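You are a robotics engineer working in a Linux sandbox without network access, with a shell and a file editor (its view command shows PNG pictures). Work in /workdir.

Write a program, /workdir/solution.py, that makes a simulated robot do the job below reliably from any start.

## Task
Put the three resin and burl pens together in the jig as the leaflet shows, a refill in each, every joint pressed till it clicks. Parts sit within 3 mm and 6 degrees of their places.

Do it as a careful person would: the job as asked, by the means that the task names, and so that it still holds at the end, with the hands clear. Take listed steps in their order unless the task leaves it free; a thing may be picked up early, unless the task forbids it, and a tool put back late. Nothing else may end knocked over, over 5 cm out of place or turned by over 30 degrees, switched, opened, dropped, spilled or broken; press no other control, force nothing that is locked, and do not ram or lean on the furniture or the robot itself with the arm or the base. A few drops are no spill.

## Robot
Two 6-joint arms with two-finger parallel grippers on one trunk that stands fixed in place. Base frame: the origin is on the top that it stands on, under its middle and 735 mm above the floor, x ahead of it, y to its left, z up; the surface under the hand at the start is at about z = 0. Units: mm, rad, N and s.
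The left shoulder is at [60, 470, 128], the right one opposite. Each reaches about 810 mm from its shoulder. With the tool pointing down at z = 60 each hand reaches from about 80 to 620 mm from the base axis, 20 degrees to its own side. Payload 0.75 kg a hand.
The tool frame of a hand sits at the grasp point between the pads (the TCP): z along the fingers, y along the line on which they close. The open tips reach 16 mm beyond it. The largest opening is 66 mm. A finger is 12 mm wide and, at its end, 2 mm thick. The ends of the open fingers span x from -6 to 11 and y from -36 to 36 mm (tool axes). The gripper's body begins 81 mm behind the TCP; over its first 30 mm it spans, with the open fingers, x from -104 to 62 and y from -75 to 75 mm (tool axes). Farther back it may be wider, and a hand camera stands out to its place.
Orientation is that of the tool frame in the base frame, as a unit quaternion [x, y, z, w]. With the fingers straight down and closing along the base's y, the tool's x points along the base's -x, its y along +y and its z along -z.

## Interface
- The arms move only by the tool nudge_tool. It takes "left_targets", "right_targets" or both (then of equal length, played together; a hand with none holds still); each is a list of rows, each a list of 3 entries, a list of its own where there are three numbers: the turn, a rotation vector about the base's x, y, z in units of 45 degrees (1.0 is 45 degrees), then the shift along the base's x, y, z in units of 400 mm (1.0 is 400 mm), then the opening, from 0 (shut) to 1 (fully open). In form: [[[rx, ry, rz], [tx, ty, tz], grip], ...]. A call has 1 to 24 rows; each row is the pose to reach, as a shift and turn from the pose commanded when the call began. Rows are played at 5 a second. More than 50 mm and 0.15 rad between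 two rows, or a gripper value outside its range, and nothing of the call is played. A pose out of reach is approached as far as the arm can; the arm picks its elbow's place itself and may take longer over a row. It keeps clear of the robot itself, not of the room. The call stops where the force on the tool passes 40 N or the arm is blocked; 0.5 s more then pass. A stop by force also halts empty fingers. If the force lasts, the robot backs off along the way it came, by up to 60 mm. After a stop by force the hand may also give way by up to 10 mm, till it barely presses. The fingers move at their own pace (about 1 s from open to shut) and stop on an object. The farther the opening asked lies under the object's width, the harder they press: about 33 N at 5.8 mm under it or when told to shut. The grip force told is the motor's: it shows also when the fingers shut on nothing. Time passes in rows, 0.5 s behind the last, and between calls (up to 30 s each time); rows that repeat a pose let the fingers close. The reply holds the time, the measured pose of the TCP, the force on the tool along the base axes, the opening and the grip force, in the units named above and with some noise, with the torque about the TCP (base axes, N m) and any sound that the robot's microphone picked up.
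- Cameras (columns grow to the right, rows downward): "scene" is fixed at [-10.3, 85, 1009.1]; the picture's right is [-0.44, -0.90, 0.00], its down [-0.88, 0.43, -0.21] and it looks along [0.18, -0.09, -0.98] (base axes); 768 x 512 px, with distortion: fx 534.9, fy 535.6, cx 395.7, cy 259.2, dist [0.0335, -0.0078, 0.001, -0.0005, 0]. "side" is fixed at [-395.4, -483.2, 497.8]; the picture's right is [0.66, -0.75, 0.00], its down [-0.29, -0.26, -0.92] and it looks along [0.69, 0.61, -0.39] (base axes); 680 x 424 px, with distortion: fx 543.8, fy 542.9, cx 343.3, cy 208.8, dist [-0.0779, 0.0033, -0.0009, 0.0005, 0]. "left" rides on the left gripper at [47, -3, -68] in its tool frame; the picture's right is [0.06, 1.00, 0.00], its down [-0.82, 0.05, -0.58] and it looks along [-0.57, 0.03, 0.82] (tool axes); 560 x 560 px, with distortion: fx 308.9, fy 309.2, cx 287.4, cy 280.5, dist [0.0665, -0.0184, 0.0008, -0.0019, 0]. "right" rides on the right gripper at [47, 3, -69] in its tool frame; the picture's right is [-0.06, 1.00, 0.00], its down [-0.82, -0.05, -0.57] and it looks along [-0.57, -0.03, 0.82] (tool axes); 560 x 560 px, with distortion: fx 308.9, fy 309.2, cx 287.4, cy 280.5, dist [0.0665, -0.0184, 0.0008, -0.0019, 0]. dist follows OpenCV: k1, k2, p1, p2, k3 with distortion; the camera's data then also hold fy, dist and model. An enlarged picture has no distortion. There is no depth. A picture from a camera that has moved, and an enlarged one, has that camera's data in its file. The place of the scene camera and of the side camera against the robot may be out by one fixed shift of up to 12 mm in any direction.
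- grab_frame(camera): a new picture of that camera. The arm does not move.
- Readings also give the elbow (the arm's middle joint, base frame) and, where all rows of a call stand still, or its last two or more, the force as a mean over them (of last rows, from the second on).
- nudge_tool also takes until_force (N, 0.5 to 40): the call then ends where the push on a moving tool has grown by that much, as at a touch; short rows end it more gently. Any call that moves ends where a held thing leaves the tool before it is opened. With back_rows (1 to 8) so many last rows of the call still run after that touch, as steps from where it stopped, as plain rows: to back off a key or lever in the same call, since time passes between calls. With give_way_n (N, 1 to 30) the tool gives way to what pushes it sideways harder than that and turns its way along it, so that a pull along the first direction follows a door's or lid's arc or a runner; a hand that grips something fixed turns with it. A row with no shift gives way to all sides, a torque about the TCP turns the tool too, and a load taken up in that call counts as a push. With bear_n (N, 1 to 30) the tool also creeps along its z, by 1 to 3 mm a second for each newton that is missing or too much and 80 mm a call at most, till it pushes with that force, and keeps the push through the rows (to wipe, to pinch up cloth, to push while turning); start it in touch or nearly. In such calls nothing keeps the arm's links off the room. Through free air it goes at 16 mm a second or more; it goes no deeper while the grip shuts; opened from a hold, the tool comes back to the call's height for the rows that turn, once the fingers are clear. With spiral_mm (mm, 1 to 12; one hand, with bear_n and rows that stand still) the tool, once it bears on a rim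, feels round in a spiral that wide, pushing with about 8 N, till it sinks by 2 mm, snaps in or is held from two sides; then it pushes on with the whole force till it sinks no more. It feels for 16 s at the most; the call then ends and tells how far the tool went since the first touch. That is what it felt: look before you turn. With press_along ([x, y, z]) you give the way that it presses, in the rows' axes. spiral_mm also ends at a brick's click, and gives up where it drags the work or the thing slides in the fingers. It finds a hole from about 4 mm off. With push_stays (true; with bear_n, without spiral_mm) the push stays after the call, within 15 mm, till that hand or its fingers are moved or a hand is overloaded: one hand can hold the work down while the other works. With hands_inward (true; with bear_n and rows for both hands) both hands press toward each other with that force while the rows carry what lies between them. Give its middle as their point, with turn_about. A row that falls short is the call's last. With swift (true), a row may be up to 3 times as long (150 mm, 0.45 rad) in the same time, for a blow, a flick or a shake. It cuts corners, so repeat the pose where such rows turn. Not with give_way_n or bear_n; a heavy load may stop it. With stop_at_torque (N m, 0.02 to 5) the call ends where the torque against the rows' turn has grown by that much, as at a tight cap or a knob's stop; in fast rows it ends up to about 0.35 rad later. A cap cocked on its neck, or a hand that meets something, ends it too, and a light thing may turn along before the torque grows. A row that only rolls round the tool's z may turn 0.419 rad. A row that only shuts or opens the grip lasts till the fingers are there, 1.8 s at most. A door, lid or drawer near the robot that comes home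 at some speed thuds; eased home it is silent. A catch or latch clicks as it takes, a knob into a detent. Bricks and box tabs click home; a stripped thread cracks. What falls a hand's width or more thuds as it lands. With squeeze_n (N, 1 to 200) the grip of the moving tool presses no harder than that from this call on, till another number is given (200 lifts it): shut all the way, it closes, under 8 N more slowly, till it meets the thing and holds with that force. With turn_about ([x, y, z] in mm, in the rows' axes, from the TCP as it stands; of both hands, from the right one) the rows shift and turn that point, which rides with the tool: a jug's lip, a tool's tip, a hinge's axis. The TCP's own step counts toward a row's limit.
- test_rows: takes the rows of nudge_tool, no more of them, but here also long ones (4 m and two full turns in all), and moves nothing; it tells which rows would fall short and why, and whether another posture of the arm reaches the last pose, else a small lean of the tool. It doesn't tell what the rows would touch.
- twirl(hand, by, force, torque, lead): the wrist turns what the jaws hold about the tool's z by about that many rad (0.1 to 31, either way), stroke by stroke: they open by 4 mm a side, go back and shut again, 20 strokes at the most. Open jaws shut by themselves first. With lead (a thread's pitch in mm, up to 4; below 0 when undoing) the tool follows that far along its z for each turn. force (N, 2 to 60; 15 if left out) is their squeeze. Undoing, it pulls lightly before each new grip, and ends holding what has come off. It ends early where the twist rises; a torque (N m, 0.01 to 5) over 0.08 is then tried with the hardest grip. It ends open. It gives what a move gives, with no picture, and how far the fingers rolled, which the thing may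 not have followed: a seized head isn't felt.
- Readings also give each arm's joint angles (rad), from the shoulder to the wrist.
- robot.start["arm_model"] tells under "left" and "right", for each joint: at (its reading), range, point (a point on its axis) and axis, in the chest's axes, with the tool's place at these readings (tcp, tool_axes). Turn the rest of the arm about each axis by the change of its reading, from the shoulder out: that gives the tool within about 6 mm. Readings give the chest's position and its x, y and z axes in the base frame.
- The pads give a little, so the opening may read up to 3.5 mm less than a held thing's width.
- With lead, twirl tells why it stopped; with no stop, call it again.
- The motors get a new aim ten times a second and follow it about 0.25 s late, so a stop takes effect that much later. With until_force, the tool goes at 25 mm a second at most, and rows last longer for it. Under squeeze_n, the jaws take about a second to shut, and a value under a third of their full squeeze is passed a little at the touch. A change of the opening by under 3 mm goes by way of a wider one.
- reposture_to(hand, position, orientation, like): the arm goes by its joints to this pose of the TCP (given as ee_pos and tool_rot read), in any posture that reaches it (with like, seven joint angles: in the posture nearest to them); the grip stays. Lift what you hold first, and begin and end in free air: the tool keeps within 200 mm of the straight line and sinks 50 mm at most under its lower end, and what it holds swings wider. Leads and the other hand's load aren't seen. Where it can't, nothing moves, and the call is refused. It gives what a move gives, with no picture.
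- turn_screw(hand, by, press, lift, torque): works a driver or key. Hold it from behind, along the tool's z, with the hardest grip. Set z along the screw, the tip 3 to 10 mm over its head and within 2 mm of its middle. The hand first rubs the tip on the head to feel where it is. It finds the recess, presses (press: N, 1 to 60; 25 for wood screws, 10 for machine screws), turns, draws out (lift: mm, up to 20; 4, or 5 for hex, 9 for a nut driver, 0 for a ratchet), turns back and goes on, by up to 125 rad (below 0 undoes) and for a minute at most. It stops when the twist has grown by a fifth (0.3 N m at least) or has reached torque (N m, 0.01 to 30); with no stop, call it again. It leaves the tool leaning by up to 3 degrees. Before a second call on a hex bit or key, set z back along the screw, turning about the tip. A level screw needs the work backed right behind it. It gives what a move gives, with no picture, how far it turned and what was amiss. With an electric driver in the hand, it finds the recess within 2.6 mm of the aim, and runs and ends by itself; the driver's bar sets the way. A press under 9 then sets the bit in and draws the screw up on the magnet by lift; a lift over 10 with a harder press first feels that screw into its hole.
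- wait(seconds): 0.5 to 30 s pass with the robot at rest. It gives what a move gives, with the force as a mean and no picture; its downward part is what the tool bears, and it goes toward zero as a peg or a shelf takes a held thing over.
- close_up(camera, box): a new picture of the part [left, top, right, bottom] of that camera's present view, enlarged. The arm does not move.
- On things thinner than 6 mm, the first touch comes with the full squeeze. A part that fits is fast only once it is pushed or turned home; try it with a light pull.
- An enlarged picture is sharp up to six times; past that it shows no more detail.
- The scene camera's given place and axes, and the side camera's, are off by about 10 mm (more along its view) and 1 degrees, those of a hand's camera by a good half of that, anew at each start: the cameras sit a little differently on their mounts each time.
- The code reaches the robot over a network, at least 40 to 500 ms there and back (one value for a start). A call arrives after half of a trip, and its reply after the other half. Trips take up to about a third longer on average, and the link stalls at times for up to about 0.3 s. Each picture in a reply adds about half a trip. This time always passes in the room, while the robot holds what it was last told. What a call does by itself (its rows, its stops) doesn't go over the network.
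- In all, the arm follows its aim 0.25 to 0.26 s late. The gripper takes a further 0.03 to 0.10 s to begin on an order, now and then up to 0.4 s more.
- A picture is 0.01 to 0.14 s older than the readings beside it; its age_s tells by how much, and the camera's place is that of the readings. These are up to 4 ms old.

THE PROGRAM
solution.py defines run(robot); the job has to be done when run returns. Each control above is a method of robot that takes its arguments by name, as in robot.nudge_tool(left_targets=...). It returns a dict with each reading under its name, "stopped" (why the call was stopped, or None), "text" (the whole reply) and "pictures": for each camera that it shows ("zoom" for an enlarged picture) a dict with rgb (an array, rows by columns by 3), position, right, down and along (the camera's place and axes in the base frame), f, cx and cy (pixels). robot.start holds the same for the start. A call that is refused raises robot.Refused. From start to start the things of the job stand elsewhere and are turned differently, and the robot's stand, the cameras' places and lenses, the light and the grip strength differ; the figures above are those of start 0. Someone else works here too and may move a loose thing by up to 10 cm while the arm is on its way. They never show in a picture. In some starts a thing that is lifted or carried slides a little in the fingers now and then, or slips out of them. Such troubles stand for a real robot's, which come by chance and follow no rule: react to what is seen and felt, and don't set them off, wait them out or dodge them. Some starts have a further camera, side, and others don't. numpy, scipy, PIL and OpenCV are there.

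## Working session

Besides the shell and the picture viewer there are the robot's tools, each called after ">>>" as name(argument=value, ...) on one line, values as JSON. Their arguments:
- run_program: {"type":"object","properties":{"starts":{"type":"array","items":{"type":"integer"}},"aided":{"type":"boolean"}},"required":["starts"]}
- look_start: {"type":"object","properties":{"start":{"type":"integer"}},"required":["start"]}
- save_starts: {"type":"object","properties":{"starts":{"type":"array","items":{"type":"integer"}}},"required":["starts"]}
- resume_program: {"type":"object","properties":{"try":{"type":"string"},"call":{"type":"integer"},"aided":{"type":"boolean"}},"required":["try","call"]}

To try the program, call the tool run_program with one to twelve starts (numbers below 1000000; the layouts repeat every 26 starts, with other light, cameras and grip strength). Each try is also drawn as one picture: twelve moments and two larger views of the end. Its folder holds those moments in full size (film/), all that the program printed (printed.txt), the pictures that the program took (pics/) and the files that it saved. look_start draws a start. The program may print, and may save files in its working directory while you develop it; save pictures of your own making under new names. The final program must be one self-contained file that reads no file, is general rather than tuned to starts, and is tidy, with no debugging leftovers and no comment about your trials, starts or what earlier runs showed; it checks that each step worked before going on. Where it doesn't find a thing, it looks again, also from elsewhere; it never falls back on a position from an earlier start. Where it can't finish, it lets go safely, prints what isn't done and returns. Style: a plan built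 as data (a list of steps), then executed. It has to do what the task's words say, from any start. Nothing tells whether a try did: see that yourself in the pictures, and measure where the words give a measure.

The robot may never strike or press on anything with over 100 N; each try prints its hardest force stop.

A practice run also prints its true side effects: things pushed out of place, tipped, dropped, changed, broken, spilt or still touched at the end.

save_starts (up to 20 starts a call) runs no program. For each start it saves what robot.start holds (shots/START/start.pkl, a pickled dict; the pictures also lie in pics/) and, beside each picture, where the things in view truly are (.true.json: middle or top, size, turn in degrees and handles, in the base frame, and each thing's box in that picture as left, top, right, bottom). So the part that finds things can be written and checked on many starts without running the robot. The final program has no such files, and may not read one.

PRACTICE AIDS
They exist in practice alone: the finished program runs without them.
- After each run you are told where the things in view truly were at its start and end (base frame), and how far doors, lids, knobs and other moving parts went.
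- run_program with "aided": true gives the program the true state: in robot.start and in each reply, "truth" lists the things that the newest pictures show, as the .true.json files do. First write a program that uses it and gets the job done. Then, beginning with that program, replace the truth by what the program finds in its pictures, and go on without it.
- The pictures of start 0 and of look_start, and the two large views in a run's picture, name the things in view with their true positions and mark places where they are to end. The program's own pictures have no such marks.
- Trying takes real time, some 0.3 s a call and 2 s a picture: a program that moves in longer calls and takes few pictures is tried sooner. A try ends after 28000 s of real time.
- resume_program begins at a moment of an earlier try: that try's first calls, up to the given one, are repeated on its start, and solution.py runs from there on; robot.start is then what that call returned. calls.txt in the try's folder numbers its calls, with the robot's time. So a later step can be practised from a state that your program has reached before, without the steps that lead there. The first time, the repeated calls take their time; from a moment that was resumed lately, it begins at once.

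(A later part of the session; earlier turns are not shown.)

```bash
cd /workdir && cat src/f_shapes.py | head -100; cat src/j_bench.py
```

```text
# ------------------------------------------------------------------------------------ the parts

class Shape:
    """A turned part: (height, radius) from its lower end to its upper, the bores of its ends, the
    heights of lines round it, the block of a clip, and the heights between which it mirrors."""

    def __init__(self, profile, bores=(0.0, 0.0), lines=(), clip=None, mirrors=(0, 0)):
        self.profile, self.bores, self.lines, self.clip = np.array(profile, float), bores, lines, clip
        self.mirrors = mirrors
        self.length, self.radius = self.profile[-1, 0], self.profile[:, 1].max()

    def radius_at(self, heights):
        return np.interp(heights, *self.profile.T, left=0, right=0)

    def covers(self, points, eye):
        """Which points the part hides from the eye; both are given in the part's frame."""
        steps = np.r_[0.5, 1, 2, 3:40:1.5, 40:160:4]
        path = points[:, None] + unit(eye - points)[:, None] * steps[:, None]
        return (np.hypot(path[..., 0], path[..., 1]) < self.radius_at(path[..., 2]) - 0.25).any(1)

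    def surface(self, low=-99.0, high=999.0):
        """Points on the part's surface between two heights."""
        heights = np.linspace(max(low, 0), min(high, self.length), 9)
        angles = np.linspace(0, 2 * math.pi, 12, endpoint=False)
        return np.array([(radius * math.cos(angle), radius * math.sin(angle), height)
                         for height, radius in zip(heights, self.radius_at(heights)) for angle in angles])

    def outline(self, eye, floor=-99.0):
        """The edges that show from the eye, where all below a height is hidden."""
        gap = min(1.5, self.radius / 4)
        ring = np.vstack([(0, 0), self.profile, (self.length, 0)])
        run = np.diff(ring, axis=0)
        normals = unit(np.column_stack([run[:, 0], -run[:, 1]]))
        far, bearing = math.hypot(eye[0], eye[1]) + 1e-6, math.atan2(eye[1], eye[0])
        pieces = []

        def add(angles, z, r, along, keep, contrast=PAINTED):
            c, s, zero = np.cos(angles), np.sin(angles), np.zeros_like(angles)
            tangents = np.column_stack([along[0] * c - along[1] * s, along[0] * s + along[1] * c,
                                        along[2] + zero])
            points = np.column_stack([r * c, r * s, z + zero])
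            pieces.append((points[keep], tangents[keep], np.tile(contrast, (keep.sum(), 1))))

        for (z, r), (dz, dr) in zip(ring, run):
            cosine = (r + dr / dz * (eye[2] - z)) / far if dz > 1.2 else 2.0
            if abs(cosine) < 0.98:
                shares = np.arange(0.5, max(1, round(dz / gap))) / max(1, round(dz / gap))
                for side in (1, -1):
                    add(np.full(len(shares), bearing + side * math.acos(cosine)), z + dz * shares,
                        r + dr * shares, side * unit(np.array([dr, 0, dz])), shares > 0)
        for (z, r), below, above in zip(self.profile, normals, normals[1:]):
            corner = below[0] * above[1] - below[1] * above[0]
            if corner > 0.15 and r > 0.5:
                angles = np.linspace(0, 2 * math.pi, round(6 * r / gap) + 6, endpoint=False)
                facing = [n[0] * (far * np.cos(angles - bearing) - r) + n[1] * (eye[2] - z) > 0
                          for n in (below, above)]
                add(angles, z, r, (0, 1, 0), facing[0] | facing[1] if corner > 0.5 else facing[0] != facing[1])
        for z in self.lines:
            angles = bearing + np.linspace(-1.1, 1.1, 9)
            add(angles, z, self.radius_at(z), (0, 1, 0), far * np.cos(angles - bearing) > self.radius)
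        for z, bore, side in ((0.0, self.bores[0], -1), (self.length, self.bores[1], 1)):
            if bore and side * (eye[2] - z) > 0.15 * far:
                angles = np.linspace(0, 2 * math.pi, 24, endpoint=False)
                add(angles, z, bore, (0, side, 0), angles >= 0, DARKER)
        if self.clip:
            clip = Blocks([self.clip], gap=gap)(eye)
            pieces.append((clip.points, clip.tangents, 0 * clip.contrast))
        points, tangents, contrast = (np.vstack(column) for column in zip(*pieces))
        shown = (~self.covers(points, eye) & ~behind([self.clip] if self.clip else [], points, eye)
                 & ((points[:, 2] <= self.mirrors[0]) | (points[:, 2] >= self.mirrors[1]))
                 & ((points[:, 2] > floor) | (np.hypot(*points[:, :2].T) > self.radius + 1)))
        return Outline(points[shown], tangents[shown], contrast[shown])


@dataclass(frozen=True)
class Kind:
    name: str
    shape: Shape
    seat: float           # height of its lower end in the finished pen
    entry: float          # how far above its seat it meets the pen
    tight: float          # how far above its seat the pressing begins; 0 if it is just set in
    pinches: tuple        # heights at which it may be held, the best first
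    resin: tuple = None   # the heights between which it is resin
    rack: tuple = None    # x, sign of y, and z of its places on the board, and how deep it sits there


NIB = Kind("nib", Shape([(0, 1.9), (12, 6.0), (16, 6.45), (28.2, 6.6), (28.21, 7.0), (34, 7.0),
                         (34.01, 4.2), (40.5, 4.2), (42, 3.6)], (0, 3.0)),
           HOLE_FLOOR, 24, 0, (32.5,), rack=(-RACK_X, 1, 20.0, 21.2))
LONG = Kind("long barrel", Shape([(0, 6.95), (14, 7.58), (28, 7.98), (43, 8.05), (58, 7.77)], (4.5, 4.5)),
            62, 8, 8, (42, 34, 51, 24, 14), resin=(0, 43))
BAND = Kind("band", Shape([(0, 3.6), (1.5, 4.2), (8, 4.2), (8.01, 7.8), (9.5, 8.3), (18.5, 8.3), (20, 7.8),
                           (20.01, 4.2), (32.5, 4.2), (34, 3.6)], (3.0, 3.0), (11.9, 12.85, 15.9, 16.85)),
            112, 8, 8, (15.5, 18), rack=(RACK_X, 1, 21.0, 8.0))
REFILL = Kind("refill", Shape([(0, 0.5), (3.5, 1.2), (5.3, 2.6), (90, 2.6), (97.3, 2.6), (98, 1.9)],
                              lines=(90,), mirrors=(9, 90)),
              62, 84, 0, (70, 50, 40), rack=(RACK_X, -1, 22.0, 30.0))
SHORT = Kind("short barrel", Shape([(0, 7.8), (14, 8.08), (28, 7.8), (42, 7.0)], (4.5, 4.5)),
             132, 28, 14, (27, 35, 18, 10), resin=(10, 42))
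CAP = Kind("clip cap", Shape([(0, 3.6), (1.5, 4.2), (8, 4.2), (8.01, 7.2), (16.7, 7.2), (20.1, 6.0), (22, 0.1)],
# ------------------------------------------------------------------------------------ the bench

PENS = {"teal": "gold", "red": "silver", "purple": "black"}   # resin and metal, as in the leaflet
NO_LOAD = np.zeros((0, 3))
# Lines of sight in the tool's axes: between open fingers, before their tips, and past a load.
BETWEEN, BEFORE, ASIDE = (-0.5, 0.0, 1.0), (-0.24, 0.0, 1.0), (-0.16, 0.3, 1.0)


class Bench:
    """What is known of the things on the bench, and the looking that keeps it true."""

    def __init__(self, robot):
        self.robot = robot
        self.arms = [Arm(robot, side) for side in ("left", "right")]
        self.parked = []
        self.jig = pose()
        self.leaflet = None
        self.stations = {}      # the y of each pen's hole in the jig
        self.parts = [Part(kind, colour) for kind in (LONG, SHORT) for colour in PENS]
        self.held = None        # the part in a hand
        self.holder = None      # that hand's arm
        self.hold = None        # the part's pose in the tool's frame

    def placed(self, but=()):
        return [part for part in self.parts
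                if part.pose is not None and part is not self.held and part not in but]

    def part(self, kind, pen):
        colour = pen if kind.resin or kind is REFILL else PENS[pen]
        return next(part for part in self.parts if part.kind is kind and part.colour == colour)

    def upright(self, kind, pen):
        """Where a part belongs, with its pen standing straight."""
        return self.jig @ pose((HOLE_X, self.stations[pen], kind.seat))

    def pen(self, pen):
        """The parts that are in a pen so far, from the lowest on."""
        return [part for part in (self.part(kind, pen) for kind in (NIB, LONG, BAND, REFILL, SHORT, CAP))
                if part.fitted]

    # Moving about

    def obstacles(self, but=()):
        blocks = [block((-900, -1500, -50), (900, 1500, 0))]
        blocks += [block(low, high) for low, high, _ in (BOARD, *RACKS)]
        blocks += [block(low, high, self.jig) for low, high, _ in JIG]
        blocks += [column(pose((x, y, 0)), radius, top) for x, y, radius, top in PEGS + POSTS]
        for part in self.placed(but):
            blocks.append(column(part.pose, part.kind.shape.radius, part.kind.shape.length))
            if part.kind.shape.clip:
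                blocks.append(block(*part.kind.shape.clip[:2], part.pose))
        for side in (1, -1):
            edge = max([CLUTTER_FROM] + [side * part.middle[1] + 25 for part in self.placed()])
            blocks.append(block((-130, side * (edge + 200) - 200, 0), (400, side * (edge + 200) + 200, CLUTTER_TOP)))
        if self.leaflet is None:
            blocks.append(block((0, -400, -150), (305, 400, 0), leaflet_pose(160, 0, 0)))
        else:
            blocks.append(block((0, -210, -150), (305, 210, 0), self.leaflet))
        stand = self.arms[0].calibration.origin()
        blocks += [column(stand, 56, 90), column(stand, 24, 700)]
        for arm in self.arms:
            foot = arm.calibration.origin() @ pose((*arm.linkage.shoulder[:2], 0))
            blocks += [column(foot, 105, 22), column(foot, 68, 150)]
        return Obstacles(blocks)

    def load(self, arm):
        return carry(self.hold, self.held.kind.shape.surface()[::3]) if arm is self.holder else NO_LOAD

    def travel(self, arm, tool):
        """Take an arm to a pose, with the other one out of the way."""
        for other in self.arms:
            if other is not arm:
                self.park(other)
        goal = arm.angles(tool)
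        if goal is None:
            raise Trouble(f"out of the {arm.side} arm's reach")
        self.parked = [other for other in self.parked if other is not arm]
        arm.follow(route(arm, goal, self.obstacles(), self.load(arm)))

    def park(self, arm):
        if arm not in self.parked:
            goal = PARKED * (1 if arm.side == "left" else -1, 1, 1, 1, 1, 1)
            arm.follow(route(arm, goal, self.obstacles(), self.load(arm)))
            self.parked.append(arm)

    def vantage(self, point, distance, heading, arms, sight=BETWEEN, tilt=0):
        """An arm and a pose from which its camera sees a point, about along a heading."""
        obstacles, options = self.obstacles(), []
        for arm in arms:
            for swing in (0, 15, -15, 30, -30, 50, -50, 75, -75):
                for more in (0, 12, -12, 24, -24, 36):
                    for side in (1, -1):
                        tool = hand_pose((0, 0, 0), heading + swing, tilt + more)
                        seen = arm.calibration.mount()[:3, 3] + distance * unit(np.multiply(sight, (1, side, 1)))
                        tool = shifted(tool, point - carry(tool, seen))
                        q = arm.angles(tool)
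                        if q is not None and arm.linkage.slack(q) > 0.1:
                            options.append((abs(swing) + 1.5 * abs(more) + 10 * (arm in self.parked), arm, tool, q))
        for _, arm, tool, q in sorted(options, key=lambda option: option[0]):
            if obstacles.gaps(arm, q, arm.opening, self.load(arm)).min() > 15:
                return arm, tool
        raise Trouble("no place to look from")

    def view(self, point, distance, heading, arms, **options):
        """Go and look at a point.  Returns the arm and its picture."""
        arm, tool = self.vantage(np.asarray(point, float), distance, heading, arms, **options)
        self.travel(arm, tool)
        return arm, arm.look()

    # Looking

    def screen(self, picture, point, but=()):
        """Hide in the picture the known parts that are nearer to its camera than a point."""
        eye = picture.pose[:3, 3]
        surfaces = [part.surface() for part in self.placed(but)]
        if self.held and self.held not in but:
            surfaces.append(carry(self.holder.tool @ self.hold, self.held.kind.shape.surface()))
        for surface in surfaces:
            if (np.linalg.norm(surface.mean(0) - eye) < np.linalg.norm(point - eye)
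                    and carry(inverse(picture.pose), surface)[:, 2].min() > 20):
                picture.hide(picture.project(surface), picture.focal[0] / 300)

    def find_bench(self):
        """Tell the arms roughly where the board is: by a fixed camera, else by their own."""
        def pictures():
            yield from (Picture(self.robot.start["pictures"][name]) for name in ("scene", "side")
                        if name in self.robot.start["pictures"])
            for arm in self.arms:
                arm.line(shifted(arm.tool, (-130, 0, 90)), 20)
            yield Picture(self.robot.grab_frame(camera="scene")["pictures"]["scene"])
            yield from (arm.picture() for arm in self.arms)

        for picture in pictures():
            board = find_board(picture)
            if board is not None:
                for arm in self.arms:
                    arm.calibration.base = inverse(board)
                return
        raise Trouble("the board is not in sight")

    def find_jig(self, picture, wander=2.0):
        """Measure the jig again, if the picture shows it; the pens go with it."""
        yaws = np.arange(-3, 3.1) * 5 if wander > 10 else [0]
        match = locate(picture, jig_outline, self.jig, spread((0.15, 0.15, wander / 2), (wander, wander, 0.5)),
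                       [rolled(self.jig, yaw) for yaw in yaws], worth=50)
        note("fit", picture, "jig", match.pose, match, np.degrees(match.pose[1, 0]).round(1))  # DEV
        if match.share < 0.45 or match.found < (60 if wander > 10 else 25):
            return False
        change = level(match.pose) @ inverse(self.jig)
        self.jig = level(match.pose)
        for part in self.parts:
            if part.fitted:
                part.pose = change @ part.pose
        return True

    def measure(self, part, picture, wander):
        """Measure a resting part again.  Tells whether it is still about where it was."""
        kind, floor = part.kind, -99.0
        if part.fitted:
            trust = spread((1.2 * wander, 1.2 * wander, 4 if kind is CAP else 0.1), (0.8, 0.8, 0.4 * wander),
                           (0, 0, HOLE_FLOOR - kind.seat))
            floor = kind.entry if kind in (NIB, BAND, CAP) else floor
        elif part.racked and kind is REFILL:
            trust = spread((1.5, 1.5, 0.1), (0.4, 0.4, 0.3), (0, 0, kind.rack[3] / 2))
        elif part.racked:
            trust = spread((1.5, 1.5, 4 if kind is CAP else 0.1), (wander, wander, 0.5))
            floor = kind.rack[3]
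        else:
            trust = rest_trust(kind, part.lying, wander)
        self.screen(picture, part.middle, [part] + [other for other in self.parts if other.fitted and
                                                    np.linalg.norm((other.middle - part.middle)[:2]) < 20])
        match = locate(picture, lambda eye: kind.shape.outline(eye, floor), part.pose, trust)
        note("fit", picture, str(part), match.pose, match, "moved", carry(match.pose, (0, 0, kind.shape.length)) - carry(part.pose, (0, 0, kind.shape.length)))  # DEV
        if match.share < 0.4 or match.found < 15:
            return False
        part.pose = match.pose
        return True

    def confirm(self, part, picture, wander):
        """Measure a part that is to be taken; it counts as missing if it is not there."""
        if not self.measure(part, picture, wander) or (part.kind.resin and resin_overlap(
                picture, resin_mask(picture, part.colour), part.kind, part.pose) < 0.15):
            part.last, part.pose = part.middle, None
            raise Trouble("it is not where it was")

    def measure_hold(self, picture, slip):
        """Measure how the held part sits in the fingers, if it may have slid by so many millimetres."""
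        kind, tool = self.held.kind, self.holder.tool
        axes = frame_along((0, 0, 0), UP, np.cross(self.hold[1, :3], UP))[:3, :3]
        trust = spread((0.7, 2 * slip, 3 * slip if kind is CAP else 0.1), (0.6 * slip, 0.4, slip),
                       carry(inverse(self.hold), PINCH), axes)
        match = locate(picture, kind.shape.outline, tool @ self.hold, trust)
        change = step_between(self.hold, inverse(tool) @ match.pose)  # DEV
        note("fit", picture, "held " + str(self.held), match.pose, match, "change", np.degrees(change[:3]), change[3:])  # DEV
        if match.share < 0.4 or match.found < 15:
            return False
        self.hold = inverse(tool) @ match.pose
        return True

    def survey(self):
        """Find the jig, the leaflet and every part, and tell their colours."""
        self.find_bench()
        slots = {(kind, y): pose((kind.rack[0], kind.rack[1] * y, kind.rack[2]))
                 for kind in (NIB, BAND, CAP, REFILL) for y in RACK_Y}
        racked = {slot: Part(slot[0], "", frame, racked=True) for slot, frame in slots.items()}
        self.parts += racked.values()
        colours = {key: [] for key in (*slots, *STATION_Y)}
        leaflets = []

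        def study(picture):
            leaflets.append(find_leaflet(picture))
            best = max(leaflets, key=lambda match: match.found * match.share)
            if best.share > 0.5 and best.found > 70:
                self.leaflet = best.pose
            jig_shows = self.find_jig(picture, 2.0 if any(colours[y] for y in STATION_Y) else 15.0)
            ring = 3 * turn(UP * math.pi / 4)[:, 0] * [(1, 1, 0), (1, -1, 0), (-1, 1, 0), (-1, -1, 0)]
            for key, found in colours.items():
                if key in slots:
                    found.append(colour_of(picture, carry(slots[key], key[0].shape.surface(
                        key[0].pinches[0] - 3, key[0].pinches[0] + 1) * (0.6, 0.6, 1))))
                elif jig_shows:
                    found.append(colour_of(picture, carry(self.jig, ring + (DOT_X, key, JIG_TOP))))
                found[:] = [colour for colour in found if colour is not None]
            return self.leaflet is not None and all(colours.values())

        self.sweep([part for part in self.parts if part.pose is None], (0, -400, 0), study)
        if not all(colours.values()):
            raise Trouble("the jig or a rack is not in sight")
        colour = {key: np.median(found, axis=0) for key, found in colours.items()}
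        note("colours", {(key if key in STATION_Y else (key[0].name, key[1])): c.round() for key, c in colour.items()})  # DEV
        self.stations = dict(zip(PENS, max(permutations(STATION_Y), key=lambda order: sum(
            min(0.1, tint(colour[y], resin)) for y, resin in zip(order, PENS)))))
        for kind in (NIB, BAND, CAP):
            gold = min(RACK_Y, key=lambda y: chroma(colour[kind, y])[1] - np.log(colour[kind, y].mean()) / 4)
            black, silver = sorted(set(RACK_Y) - {gold}, key=lambda y: colour[kind, y].mean())
            for y, metal in ((gold, "gold"), (silver, "silver"), (black, "black")):
                racked[kind, y].colour = metal
        for y, resin in zip(RACK_Y, PENS):
            racked[REFILL, y].colour = resin

    def sweep(self, missing, near, study=lambda picture: True):
        """Look over the work area, beginning near a point, until the missing parts are found."""
        doubt = {part: 0.0 for part in missing}
        rounds = [([(-10, y, 18) for y in (-330, -110, 110, 330)], 0),
                  ([(x, y, 18) for x in (-130, 90) for y in (-300, -100, 100, 300)], None),
                  ([(x, y, 18) for x in (-100, 100) for y in (-380, -200, 0, 200, 380)], 0)]
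        for points, heading in rounds:
            for point in sorted(points, key=lambda point: np.linalg.norm(np.subtract(point, near))):
                try:
                    arm, picture = self.view(point, 330 if heading == 0 else 260,
                                             -70 * np.sign(point[1]) if heading is None else heading, self.arms)
                except Trouble as trouble:
                    note("no view", point, trouble)  # DEV
                    continue
                if arm.calibrated:
                    studied = study(picture)
                    self.spot(arm, picture, doubt)
                    if studied and min(doubt.values(), default=1) > (0.72 if points is rounds[0][0] else 0.55):
                        return
        for part, score in doubt.items():
            if score < 0.45:
                part.pose = None

    def spot(self, arm, picture, scores):
        """Look closely at whatever in the picture may be one of the parts that are sought."""
        for colour in {part.colour for part in scores}:
            sought = [part for part in scores if part.colour == colour]
            known = [part for part in self.placed() if scores.get(part, 1) > 0.72]
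            for pixel in self.candidates(picture, sought[0], known):
                if all(scores[part] > 0.72 for part in sought):
                    break
                point = picture.on_level(pixel, 30)[0]
                zoom = arm.close_up(point + 48 * np.vstack([np.eye(3), -np.eye(3)]))
                self.screen(zoom, point, [part for part in self.parts if part not in known])
                kinds = (LONG, SHORT) if sought[0].kind.resin else {part.kind for part in sought}
                score, frame, kind = max(((*recognise(zoom, zoom.project(point), kind, colour), kind)
                                          for kind in kinds), key=lambda scored: scored[0])
                note("spot", colour, kind.name, round(score, 2), point, frame if frame is None else (Part(kind, colour, frame).middle, round(lean(frame))))  # DEV
                if frame is not None: zoom.entry["fits"].append((f"{colour} {kind.name}", frame)); zoom.entry["score"] = score  # DEV
                for part in sought:
                    if part.kind is kind and score > max(scores[part], 0.35):
                        scores[part], part.pose = score, frame

    def candidates(self, picture, part, known):
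        """Pixels where something has a part's colour and is none of the known things."""
        mask = resin_mask(picture, part.colour)
        for other in known:
            if other.colour == part.colour and other.kind.resin:
                mask &= 1 - picture.patch(picture.project(other.surface()), 3)
        for y in STATION_Y:
            dot = np.array([(DOT_X + dx, y + dy, JIG_TOP) for dx in (-6, 6) for dy in (-6, 6)])
            mask &= 1 - picture.patch(picture.project(carry(self.jig, dot)), 2)
        pixels = []
        for pixel in blobs(mask, 25):
            point = picture.on_level(pixel, 30)[0]
            printed = self.leaflet is not None and (carry(inverse(self.leaflet), point) * (1, 1, 1))[2] < 4 \
                and abs(carry(inverse(self.leaflet), point)[1]) < 205
            if (np.all((point[:2] > WORK_AREA[0]) & (point[:2] < WORK_AREA[1])) and not printed
                    and np.linalg.norm(point - picture.pose[:3, 3]) < 520):
                pixels.append(pixel)
        return pixels[:4]
```

```bash
cd /workdir && cat src/k_plan.py src/i_space.py src/h_sight.py
```

```text
# ------------------------------------------------------------------------------------ choosing grips

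HOVER = 28.0     # how far the tool stands back for its last look at a part
RELEASE = 12.0   # how much wider than a part the fingers open to let it go


@dataclass
class Grip:
    cost: float
    arm: Arm
    hold: np.ndarray   # the part's pose in the tool's frame
    roll: float        # about the part's axis, as it rests
    opening: float


def hold_at(pinch, tilt):
    """A part held at a height, the tool tilted against its axis with the camera toward its lower end."""
    return pose(PINCH) @ inverse(hand_pose(UP * pinch, 0, tilt))


def tool_for(frame, hold, roll):
    return rolled(frame, roll) @ inverse(hold)


def rise(part):
    """How far a part is lifted straight up before it travels."""
    return 14 + (0 if not part.racked else 26 if part.kind is CAP else part.kind.rack[3])


def strain(arm, tools, opening, obstacles):
    """How awkward these poses are for an arm; infinite where it can't take them or would touch."""
    costs = []
    for tool in tools:
        q = arm.angles(tool)
        if q is None or arm.linkage.slack(q) < 0.04:
            return math.inf
        gaps = obstacles.gaps(arm, q, opening)
        if gaps.min() < 0.3:
            return math.inf
        costs.append(5 * max(0, 0.3 - arm.linkage.slack(q)) + 4 * max(0, 0.85 - q[2])
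                     + (np.maximum(1 - gaps / 9, 0) ** 2 + 2 * np.maximum(1 - gaps / 3, 0) ** 2).sum())
    return max(costs)


def best_grip(arm, part, hold, obstacles):
    """The easiest way to take a resting part in a given hold."""
    if part.lying:
        rolls = [180 if hold[2, 0] > 0 else 0]
    else:
        rolls = [0] if part.kind is CAP else range(-180, 180, 15)
    best = Grip(math.inf, arm, hold, 0, 0)
    for roll in rolls:
        tool = tool_for(part.pose, hold, roll)
        tools = [tool, advanced(tool, -HOVER), shifted(tool, UP * rise(part))]
        for room, cost in ((13, 0), (7, 0.8)):
            opening = 2 * part.kind.shape.radius + room
            cost += max(strain(arm, tools, opening, obstacles),
                        strain(arm, tools[:1], opening - room, obstacles)) + 0.15 * abs(arm.linkage.angles(
                inverse(arm.calibration.origin()) @ tool)[5] if arm.angles(tool) is not None else 0)
            if cost < best.cost:
                best = Grip(cost, arm, hold, roll, opening)
    return best


def best_roll(arm, kind, seat, hold, obstacles):
    """(cost, roll) of the easiest way to put a held part into its seat."""
    options = []
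    for roll in [0] if kind is CAP else range(-180, 180, 10):
        tool = tool_for(seat, hold, roll)
        tools = [tool, shifted(tool, UP * (kind.entry + 12)), advanced(tool, -HOVER)]
        outward = unit((tool[:3, 3] - carry(arm.calibration.origin(), arm.linkage.shoulder)) * (1, 1, 0))
        askew = 0.8 * (tool[:3, 1] @ outward) ** 2 + 0.3 * max(0, tool[:3, 0] @ outward)
        options.append((strain(arm, tools, 2 * kind.shape.radius + RELEASE, obstacles) + askew, roll))
    return min(options)


class Planner:
    """Chooses the arm and the hold by which a part gets into its pen."""

    def __init__(self, bench, part, pen):
        self.bench, self.part, self.kind = bench, part, part.kind
        self.seat = bench.upright(part.kind, pen)
        self.round_part = bench.obstacles(but=[part])
        self.round_seat = bench.obstacles(but=[part, *bench.pen(pen)])
        self.seat_costs = {}

    def direct(self, part):
        """The best grip by which the part, resting so, can go straight into its seat, or None."""
        best = Grip(math.inf, None, None, 0, 0)
        for (rank, pinch), tilt, twist, arm in product(
                enumerate(self.kind.pinches), (52, 60, 68, 75) if part.lying else (0, 12, 24, 36, 48, 60),
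                (0, -13, 13, -26, 26) if self.kind is CAP else (0,), self.bench.arms):
            cost = 0.4 * rank + tilt / 25 + abs(twist) / 60 + 0.1 * (arm in self.bench.parked)
            if cost >= best.cost or pinch * math.sin(math.radians(tilt)) > 42:
                continue
            hold, key = rolled(hold_at(pinch, tilt), -twist), (pinch, tilt, twist, arm.side)
            if key not in self.seat_costs:
                self.seat_costs[key] = best_roll(arm, self.kind, self.seat, hold, self.round_seat)[0]
            cost += self.seat_costs[key]
            if cost < best.cost:
                grip = best_grip(arm, part, hold, self.round_part)
                grip.cost += cost
                grip.what = (pinch, tilt, twist)  # DEV
                best = min(best, grip, key=lambda option: option.cost)
        return best if best.cost < math.inf else None

    def relay(self):
        """A grip, and the tool's pose for putting the part down where it can be taken better."""
        part, shape = self.part, self.kind.shape
        tilts = [side * tilt for side in (1, -1) for tilt in (90, 105, 75, 120, 60)] if part.lying else (0, 24, 48)
        grips = [best_grip(arm, part, hold_at(pinch, tilt), self.round_part)
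                 for pinch, tilt, arm in product(self.kind.pinches, tilts, self.bench.arms)]
        options = [(grip.cost + rest.cost, grip, rest) for grip in sorted(grips, key=lambda grip: grip.cost)[:4]
                   if grip.cost < math.inf for rest in self.rests(grip.arm, grip.hold, part.lying)]
        return min(options, key=lambda option: option[0])[1:] if options else (None, None)

    def rests(self, arm, hold, lying):
        """Free places where a part in this hold can be put down, and taken again for its seat."""
        shape = self.kind.shape
        for x, y in product((-160, 75, 105), range(-300, 301, 60)):
            ground = grounds((x, y, 0))[0]
            frames = ([lying_pose(shape, (x, y, ground + shape.radius), heading) for heading in range(0, 360, 30)]
                      if lying else [pose((x, y, ground))])
            for frame in frames:
                resting = Part(self.kind, self.part.colour, frame)
                if np.sort(self.round_part.distances(resting.surface()).min(1))[2] < 22:
                    continue
                put = best_grip(arm, resting, hold, self.round_part)
                again = self.direct(resting) if put.cost < 3 else None
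                if again:
                    yield Rest(put.cost + again.cost, frame, put.roll)


@dataclass
class Rest:
    cost: float
    frame: np.ndarray
    roll: float


# ------------------------------------------------------------------------------------ keeping clear

PARKED = np.array([0.25, -0.45, 1.6, 0.0, 1.75, 0.0])   # for the left arm; the right one mirrors it
PEGS = [(0.0, side * y, 4.0, 37.0) for side in (1, -1) for y in RACK_Y]   # x, y, radius, top
POSTS = [(-RACK_X, -y, 6.8, 55.0) for y in RACK_Y]
CLUTTER_FROM, CLUTTER_TOP = 405.0, 110.0   # other things stand beyond the board's ends


def box_points(low, high, gap):
    """Points on the faces of a box."""
    axes = [np.linspace(a, b, math.ceil((b - a) / gap) + 1) for a, b in zip(low, high)]
    grid = np.stack(np.meshgrid(*axes), -1).reshape(-1, 3)
    return grid[((grid == low) | (grid == high)).any(1)]


# Rail, hand camera, the housing opposite it, and the wrist.
HAND_BODY = np.vstack([box_points((-22, -75, -111), (22, 75, -81), 15),
                       box_points((22, -18, -105), (62, 18, -64), 14),
                       box_points((-104, -24, -155), (-22, 24, -94), 17),
                       box_points((-32, -42, -235), (32, 42, -111), 22)])


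def hand_points(opening):
    """Points of the hand in the tool's frame, and the room (mm) that each needs round it."""
    fingers = [(x, side * y, TIP_Z - depth) for depth in (0, 4, 9, 15, 22, 30, 40, 50, 62, 76)
               for x in np.linspace(TIP_X[0] - 0.355 * min(depth, 60), TIP_X[1] + 0.2 * min(depth, 60), 4)
               for y in (opening / 2, opening / 2 + 1.8 + 0.432 * min(depth, 62)) for side in (1, -1)]
    room = np.r_[[0.04 * (TIP_Z - z) for _, _, z in fingers], np.full(len(HAND_BODY), 5.0)]
    return np.vstack([fingers, HAND_BODY]), room


def block(low, high, frame=np.eye(4), rounding=0.0):
    """An obstacle: its pose, half sizes, and the radius by which it is larger than these."""
    return frame @ pose(np.add(low, high) / 2), np.subtract(high, low) / 2 - rounding, rounding


def column(frame, radius, height):
    return block((-radius, -radius, 0), (radius, radius, height), frame, min(0.6 * radius, height / 2))


class Obstacles:
    def __init__(self, blocks):
        frames, self.halves, self.roundings = map(np.array, zip(*blocks))
        self.places, self.axes = frames[:, :3, 3], frames[:, :3, :3]

    def distances(self, points, which=slice(None)):
        local = (points - self.places[which, None]) @ self.axes[which]
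        beyond = np.abs(local) - self.halves[which, None]
        return (np.linalg.norm(np.maximum(beyond, 0), axis=2) + np.minimum(beyond.max(2), 0)
                - self.roundings[which, None])

    def gaps(self, arm, q, opening, load=np.zeros((0, 3))):
        """The room left between each near obstacle and the hand, its load and its forearm."""
        frames = [arm.calibration.origin() @ frame
                  for frame in arm.linkage.frames(q + arm.calibration.errors(q, arm.calibration.state))]
        points, room = HANDS[min(HANDS, key=lambda width: abs(width - opening))]
        points = np.vstack([carry(frames[5], points), carry(frames[5], load),
                            np.linspace(frames[2][:3, 3], frames[3][:3, 3], 9)])
        room = np.r_[room, np.zeros(len(load)), np.full(9, 42.0)]
        near = self.distances(points[::23]).min(1) < 90
        return np.append((self.distances(points, near) - room).min(1), 40.0)


HANDS = {opening: hand_points(opening) for opening in range(4, 67, 2)}


def raised(arm, q, height):
    """The posture with the tool at least so high, drawn in as far as its reach asks."""
    tool = arm.calibration.tool(q)
    if tool[2, 3] >= height:
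        return q
    inward = unit((carry(arm.calibration.origin(), arm.linkage.shoulder) - tool[:3, 3]) * (1, 1, 0))
    for pull in range(0, 200, 15):
        lifted = arm.angles(shifted(tool, UP * (height - tool[2, 3]) + inward * pull))
        if lifted is not None and np.abs(lifted - q).max() < 1.3:
            return lifted
    return q + (0, -(height - tool[2, 3]) / 450, 0, 0, 0, 0)


def route(arm, goal, obstacles, load):
    """Joint angles on the lowest way to the goal that keeps clear, slowing at each corner."""
    ends = [arm.q, goal]
    places = np.array([arm.calibration.tool(q)[:3, 3] for q in ends])
    spare = [obstacles.gaps(arm, q, arm.opening, load).min() - 1.5 for q in ends]

    def margin(q):
        away = np.linalg.norm(places - arm.calibration.tool(q)[:3, 3], axis=1)
        return obstacles.gaps(arm, q, arm.opening, load).min() - min(15, *(spare + 0.12 * away))

    tried = []
    for height in (0, *(places[:, 2].min() + np.array([40, 80, 125, 175, 230, 290]))):
        corners = [ends[0], raised(arm, ends[0], height), raised(arm, goal, height), goal]
        path = [q for a, b in zip(corners, corners[1:]) if np.abs(b - a).max() > 1e-6
                for q in arm.between(a, b, eased=True)] or [goal]
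        tried.append((min(margin(q) for a, b in zip([arm.q, *path], path) for q in ((a + b) / 2, b)), path))
        if tried[-1][0] >= 0:
            return path
    least, path = max(tried, key=lambda scored: scored[0])
    note("tight route", least)  # DEV
    if least < -8:
        raise Trouble(f"no clear way for the {arm.side} arm")
    return path


# ------------------------------------------------------------------------------------ recognising

# A resin's chroma (u, v) lies where a * u + b * v + c is positive for each of its rows.
RESINS = {"teal": ((-1, -0.46, -0.07), (-1, 0, 0.03), (-0.35, -1, 0.08), (0, 1, 0.33)),
          "red": ((1, 0.5, -0.13), (1, 0, -0.15), (0.25, -1, 0.02), (0, 1, 0.42)),
          "purple": ((0.5, 1, -0.11), (1, -0.1, -0.01), (-0.6, 1, 0.05))}
WORK_AREA = ((-215.0, -440.0), (260.0, 440.0))


def tint(rgb, colour):
    """Positive where pixels have a resin's colour."""
    rows = np.array(RESINS[colour], np.float32)
    return (chroma(rgb) @ rows[:, :2].T + rows[:, 2]).min(-1)


def resin_mask(picture, colour):
    soft = cv2.GaussianBlur(picture.smooth, (0, 0), 0.5 + picture.focal[0] / 1000)
    mask = (tint(soft, colour) > 0) & (soft.max(-1) > 35) & (picture.hidden == 0)
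    return cv2.morphologyEx(mask.astype(np.uint8), cv2.MORPH_CLOSE, np.ones((3, 3)))


def blobs(mask, least):
    """Middle pixels of the mask's patches, the largest first."""
    _, _, stats, middles = cv2.connectedComponentsWithStats(mask)
    areas = stats[1:, cv2.CC_STAT_AREA]
    return [middles[1 + i] for i in np.argsort(-areas) if areas[i] >= least]


def colour_of(picture, points):
    """The middling colour of those points that the picture shows, or None if it shows few."""
    pixels = picture.project(points)
    shown = picture.shows(pixels)
    return np.median(picture.sample(pixels[shown]), axis=0) if shown.mean() > 0.8 else None


def grounds(point, slack=7.0):
    """The heights on which a thing may rest at a place."""
    outside = np.maximum(np.subtract(BOARD[0], point), np.subtract(point, BOARD[1]))[:2].max()
    return [height for height, possible in ((0.0, outside > -slack), (BOARD_TOP, outside < slack))
            if possible]


def lying_pose(shape, middle, heading):
    """A part on its side, its x pointing up."""
    axis = turn(UP * math.radians(heading))[:, 0]
    return advanced(frame_along(middle, axis, UP), -shape.length / 2)


def rest_trust(kind, lying, wander):
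    """How well a resting part's pose is known, if it may have wandered so many millimetres."""
    if lying:
        return spread((4 * wander, 2, 0.1), (0.7, wander, wander), (0, 0, kind.shape.length / 2))
    return spread((0.4, 0.4, 0.1), (wander, wander, 0.7))


def resin_overlap(picture, mask, kind, frame):
    """Share of the resin in the picture and of the resin of a barrel at this pose that coincide."""
    shape = kind.shape
    expected = picture.patch(picture.project(carry(frame, shape.surface(*kind.resin))))
    burl = (kind.resin[1], shape.length) if kind.resin[0] == 0 else (0, kind.resin[0])
    toward = carry(inverse(frame), picture.pose[:3, 3])[2] - np.mean(kind.resin)
    if toward * (np.mean(burl) - np.mean(kind.resin)) > 0:
        expected &= 1 - picture.patch(picture.project(carry(frame, shape.surface(*burl))))
    expected = (expected > 0) & (picture.hidden == 0)
    _, labels = cv2.connectedComponents(mask)
    seen = np.isin(labels, labels[expected]) & (mask > 0)
    return (seen & expected).sum() / max((seen | expected).sum(), 1)


def recognise(picture, pixel, kind, colour):
    """How well (0 to 1) a part of this kind explains what shows round a pixel, and its pose."""
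    shape, guesses = kind.shape, []
    marked = np.mean(kind.resin) if kind.resin else shape.length / 2
    for ground in (0.0, BOARD_TOP):
        upright, flat = (picture.on_level(pixel, ground + height)[0] for height in (marked, shape.radius))
        if kind.resin and ground in grounds(upright, 12):
            guesses.append(pose((*upright[:2], ground)))
        if ground in grounds(flat, 12):
            guesses += [advanced(lying_pose(shape, flat, heading), shape.length / 2 - marked)
                        for heading in range(0, 360, 10)]
    mask = resin_mask(picture, colour) if kind.resin else None

    def overlap(frame):
        return resin_overlap(picture, mask, kind, frame) if kind.resin else 1.0

    slid = []
    for guess in guesses:
        trust = rest_trust(kind, lean(guess) > 45, 4) + spread(0.1, 1e3)
        score, start = slide(picture, shape.outline, inverse(picture.pose) @ guess, trust)
        slid.append((score + 0.2 * (lean(guess) < 45), picture.pose @ start))
    slid.sort(key=lambda scored: -scored[0])
    best = (0.0, None)
    for _, start in sorted(slid[:8], key=lambda scored: -scored[0] * overlap(scored[1]))[:3]:
        match = locate(picture, shape.outline, start, rest_trust(kind, lean(start) > 45, 1.5))
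        if match.expected > 40 and min(abs(match.pose[2, 3] - ground - shape.radius * (lean(start) > 45))
                                       for ground in grounds(Part(kind, colour, match.pose).middle)) < 5:
            best = max(best, (match.share * min(1, overlap(match.pose) / 0.8), match.pose),
                       key=lambda scored: scored[0])
    return best


def leaflet_pose(x, y, yaw):
    return pose((x, y, 0), turn(UP * math.radians(yaw)) @ turn([0, -math.radians(LEAFLET_SLOPE), 0]))


def find_leaflet(picture):
    """The best match of the leaflet, found by the wooden patch in its plan of the jig."""
    usual, patch = leaflet_pose(190, 0, 0), np.mean(LEAFLET_PLAN[:2], axis=0)
    up, across = np.meshgrid(np.arange(-60.0, 180, 3), np.arange(-480.0, 480, 3), indexing="ij")
    pixels = picture.project(carry(usual, np.stack([up, across, 0 * up], -1)))
    warmth = np.clip(chroma(picture.sample(pixels)) @ (1, -1), 0, 0.6) * picture.shows(pixels)
    score = 1.8 * cv2.blur(warmth, (46, 14)) - 1.8 * cv2.blur(warmth, (58, 26))
    trust = spread((0.2, 0.2, 3), (10, 10, 0.7), patch, usual[:3, :3].T)
    guesses = []
    for _, i, j in peaks(score, 3, 12):
        for frame in (leaflet_pose(0, 0, yaw) for yaw in range(-20, 21, 5)):
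            middle = carry(frame, patch)
            guesses.append(shifted(frame, picture.on_level(pixels[i, j], middle[2])[0] - middle))
    return max((locate(picture, leaflet_outline, guess, trust, worth=50) for guess in guesses),
               key=lambda match: match.found)
```

```bash
cd /workdir && grep -v "settle\|  look" runs/029_start0/out.txt | head -120; cat tools/ov.py; ls runs/029_start0 runs/029_start0/pics | head -60
```

```text
   take teal refill right (70, 36, 0) roll 15 cost 1.73
   fit 332 teal refill 67/112 [  73.2 -159.7   22. ] axis [-0.8 -1.6] moved [-1.2 -2.4 -0.1]
   fit 334 teal refill 52/109 [  73.1 -159.9   22.3] axis [-0.1 -1.2] moved [1.1 0.4 0.3]
   width 3.9 hold error [0.1 0.2 1.3]
== checkpoint 338 held cpu 3
   put roll 70 cost 0.0
   fit 341 held teal refill 81/105 [ 29.2 -19.2 203.4] axis [ 4.1 11.1] change [ 0.1 -0.  -0. ] [-1.3  0.2 -0.5]
   fit 341 jig 53/64 [-0.1  0.2  0.1] axis [-0.  0.] -0.0
   fit 342 gold band 150/172 [-19.4  62.4 111.5] axis [-0.1  0.1] moved [-0.  -0.1 -0.1]
   put roll 70 cost 0.0
   fit 344 held teal refill 83/105 [-20.8  66.8 154.5] axis [0.1 0.1] change [-0.   0.1  0. ] [-0.  -0.1 -0.1]
   fit 344 gold band 68/101 [-19.6  62.6 111.4] axis [-0.1  0.1] moved [-0.2  0.1 -0.1]
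   fit 346 held teal refill 83/105 [-18.6  67.3 150.4] axis [ 0.1 -0.1] change [-0.  0.  0.] [ 0. -0. -0.]
   fit 346 gold band 76/105 [-19.3  62.6 111.4] axis [0.  0.1] moved [ 0.3 -0.  -0. ]
TRY teal 2.8 before [ 2.9 -0.2  3.8] after [ 2.7  1.  -0.3]
TRY teal 2.0 before [ 2.4 -0.3  2.5] after [ 2.5 -0.5 -0.3]
TRY teal 1.2 before [ 1.2 -0.6  2.8] after [ 2.1 -0.4 -0.3]
   fit 376 held teal refill 76/105 [-20.7  62.8 149.1] axis [ 0.2 -0. ] change [ 0. -0. -0.] [ 0.  0. -0.]
   fit 376 gold band 95/142 [-19.5  62.3 111.4] axis [0. 0.] moved [-0.2 -0.4 -0. ]
TRY teal -1.2 before [-1.3 -0.   3.6] after [-0.3  0.8 -0.6]
TRY teal -2.0 before [-2.1  0.1  4. ] after [-3.4 -0.5 -0.2]
TRY teal -2.8 before [-2.8 -0.3  4.5] after [-2.9 -1.  -1.7]
   fit 388 held teal refill 81/105 [-18.9  62.7 156.8] axis [-0.2 -0.4] change [-0.  0.  0.] [-0.1 -0.   0. ]
   fit 388 gold band 75/110 [-19.3  62.7 111.4] axis [0.1 0.1] moved [ 0.2  0.5 -0. ]
TRY teal 0 before [-0.2 -0.3  2.6] after [-0.1 -1.2 -0.4]
TRY lowered [ 0.1  0.5 68.7] 400
   fit 403 teal refill 41/83 [-19.4  62.5  61.9] axis [0.2 0.4] moved [0.2 0.3 0.5]
   fit 404 gold band 128/172 [-19.5  62.3 111.5] axis [ 0.  -0.1] moved [-0.2 -0.5  0.1]
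   take red refill right (50, 12, 0) roll 60 cost 0.94
   fit 408 red refill 67/111 [  72.7 -211.7   22. ] axis [ 1.6 -1.7] moved [ 2.4 -2.5 -0.1]
   tight route -0.493378350693062
   fit 410 red refill 56/107 [  72.8 -211.7   22.2] axis [ 1.6 -1.8] moved [ 0.  -0.3  0.2]
   width 3.9 hold error [ 0.4  0.3 -0.4]
== checkpoint 415 held cpu 5
   put roll 70 cost 0.03
   fit 418 held red refill 78/105 [-80.5   5.1 223.4] axis [0.2 0.2] change [-0.1  0.   0. ] [-0.6  0.1 -0.1]
   fit 418 jig 107/113 [ 0.2  0.1 -0.1] axis [-0. -0.] -0.1
   fit 419 silver band 153/178 [-19.    0.2 111.9] axis [-0.2 -0.1] moved [-0.2 -0.3  0.1]
   put roll 70 cost 0.0
   fit 421 held red refill 80/105 [-19.    1.4 165.6] axis [0.2 0.1] change [ 0.   0.1 -0. ] [-0.1  0.  -0.1]
   fit 421 silver band 133/182 [-19.    0.2 111.8] axis [-0.2 -0.1] moved [-0.  0. -0.]
   fit 423 held red refill 82/105 [-17.8   2.2 151. ] axis [-0.1 -0.1] change [ 0.  -0.1 -0. ] [ 0.1 -0.  -0. ]
   fit 423 silver band 129/179 [-19.    0.2 111.8] axis [-0.2 -0.2] moved [ 0. -0. -0.]
TRY red 2.8 before [3.2 0.1 4.2] after [ 3.5  0.5 -0.2]
TRY red 2.0 before [ 2.4 -0.2  2.2] after [ 2.7 -0.  -0.3]
TRY red 1.2 before [1.3 0.1 3.7] after [ 1.9  0.1 -0.2]
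   fit 449 held red refill 80/105 [-20.3  -0.8 150.7] axis [-0.1 -0. ] change [0.  0.2 0. ] [-0.2 -0.  -0. ]
   fit 449 silver band 132/171 [-19.    0.3 111.8] axis [-0.2 -0.1] moved [-0.   0.1 -0. ]
TRY red -1.2 before [-1.4  0.1  2.2] after [-1.9  0.  -3.7]
TRY red -2.0 before [-1.6 -0.5  4.6] after [-1.8 -0.7 -4.2]
TRY red -2.8 before [-3.2 -0.3  3.6] after [-2.4 -0.2 -1.7]
   fit 484 held red refill 80/105 [-19.8   0.2 155.4] axis [-0.4 -0.9] change [-0.  -0.2 -0. ] [0.2 0.  0.1]
   fit 484 silver band 143/178 [-18.9   0.1 111.8] axis [-0.2 -0.3] moved [ 0.2 -0.3 -0. ]
TRY red 0 before [ 0.4 -0.3  1.7] after [ 0.3 -0.3 -0.3]
TRY lowered [ 1.7  7.4 82.9] 497
   ! call 498 ["right hand out of reach, approached as far as the arm can: row 1 (row 1: the arm can't take that pose from this posture; short by 0.0 mm and 0.052 rad)"] None
   fit 501 red refill 50/97 [-19.1   1.1  62. ] axis [-0.4  0.8] moved [-0.7  2.6  0.2]
   fit 502 silver band 145/174 [-17.3   6.2 112. ] axis [1.1 4.2] moved [2.4 8.7 0.1]
   take purple refill right (70, 0, 0) roll 45 cost 0.09
   fit 506 purple refill 69/111 [  72.7 -263.9   22. ] axis [ 1.5 -0.5] moved [ 2.3 -0.7 -0. ]
   fit 508 purple refill 37/112 [  72.9 -263.9   22.1] axis [ 1.3 -0.3] moved [-0.2  0.3  0.1]
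Traceback (most recent call last):
  File "solution.py", line 2069, in run
    try: _run(Counted(robot))
         ~~~~^^^^^^^^^^^^^^^^
  File "solution.py", line 1985, in run
    Handler(bench).fetch(part, pen); note("checkpoint", bench, "held")
    ~~~~~~~~~~~~~~~~~~~~^^^^^^^^^^^
  File "solution.py", line 1724, in fetch
    self.take(part, grip)
    ~~~~~~~~~^^^^^^^^^^^^
  File "solution.py", line 1737, in take
    bench.confirm(part, arm.close_up(part.surface()), 1.5)
    ~~~~~~~~~~~~~^^^^^^^^^^^^^^^^^^^^^^^^^^^^^^^^^^^^^^^^^
  File "solution.py", line 1440, in confirm
    raise Trouble("it is not where it was")
<run_path>.Trouble: it is not where it was
"""ov.py run call [call...] : montage of logged pictures with their fits (raw: prefix r)"""
import sys; sys.path.insert(0,'/workdir/tools')
from lib import *
run=[os.path.basename(r) for r in glob.glob('/workdir/runs/'+sys.argv[1]+'*')][0]
args=sys.argv[2:]; size=480; cols=3
while args[0].startswith('-'):
    a=args.pop(0)
    if a.startswith('-s'): size=int(a[2:])
    if a.startswith('-c'): cols=int(a[2:])
want=[(a.startswith('r'),int(a.lstrip('r'))) for a in args]
pics={e['call']:(p,e) for p,e in runpics(run,{c for _,c in want})}
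ims=[]
for raw,c in want:
    if c not in pics: print('no',c,sorted(pics)); continue
    p,e=pics[c]; im=p.rgb[...,::-1].copy()
    if not raw:
        if e['box'] is None:
            o=board_outline(p.pose[:3,3]); px=p.project(o.points); dots(im,px[p.shows(px)],(0,200,0))
        for name,T in e['fits']:
            if name=='jig':
                o=jig_outline(inverse(inverse(p.pose)@T)[:3,3]); dots(im,p.project(carry(T,o.points)),(255,0,0))
            else:
                k=next((k for k in (NIB,LONG,BAND,REFILL,SHORT,CAP) if name.endswith(k.name)),None)
                if k: draw(p,k.shape,T,im)
    im=cv2.resize(im,(size,size*im.shape[0]//im.shape[1]),interpolation=cv2.INTER_AREA); cv2.putText(im,str(c),(4,18),0,.6,(0,255,255),2); ims.append(im)
h=max(i.shape[0] for i in ims); ims=[np.pad(i,((0,h-i.shape[0]),(0,0),(0,0))) for i in ims]
cols=min(cols,len(ims))
while len(ims)%cols: ims.append(ims[0]*0)
cv2.imwrite('/workdir/view/m.png',np.vstack([np.hstack(ims[i:i+cols]) for i in range(0,len(ims),cols)]))
runs/029_start0:
calls.txt
film
film.png
log.pkl
out.txt
pics
printed.txt
solution.py
state_0338.pkl
state_0415.pkl

runs/029_start0/pics:
373_zoom.json
373_zoom.png
380_right.json
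380_right.png
382_zoom.json
382_zoom.png
388_right.json
388_right.png
389_zoom.json
389_zoom.png
390_zoom.json
390_zoom.png
392_zoom.json
392_zoom.png
395_zoom.json
395_zoom.png
426_zoom.json
426_zoom.png
439_zoom.json
439_zoom.png
455_zoom.json
455_zoom.png
456_zoom.json
456_zoom.png
460_right.json
460_right.png
462_zoom.json
462_zoom.png
470_right.json
470_right.png
471_zoom.json
471_zoom.png
472_zoom.json
472_zoom.png
474_zoom.json
474_zoom.png
476_zoom.json
476_zoom.png
503_zoom.json
503_zoom.png
540_zoom.json
540_zoom.png
558_zoom.json
558_zoom.png
559_zoom.json
559_zoom.png
563_right.json
```

```bash
cd /workdir && python3 tools/ov.py 029 -s560 -c3 r344 r376 r388 r423 r449 r484
```

```text
(no output)
```

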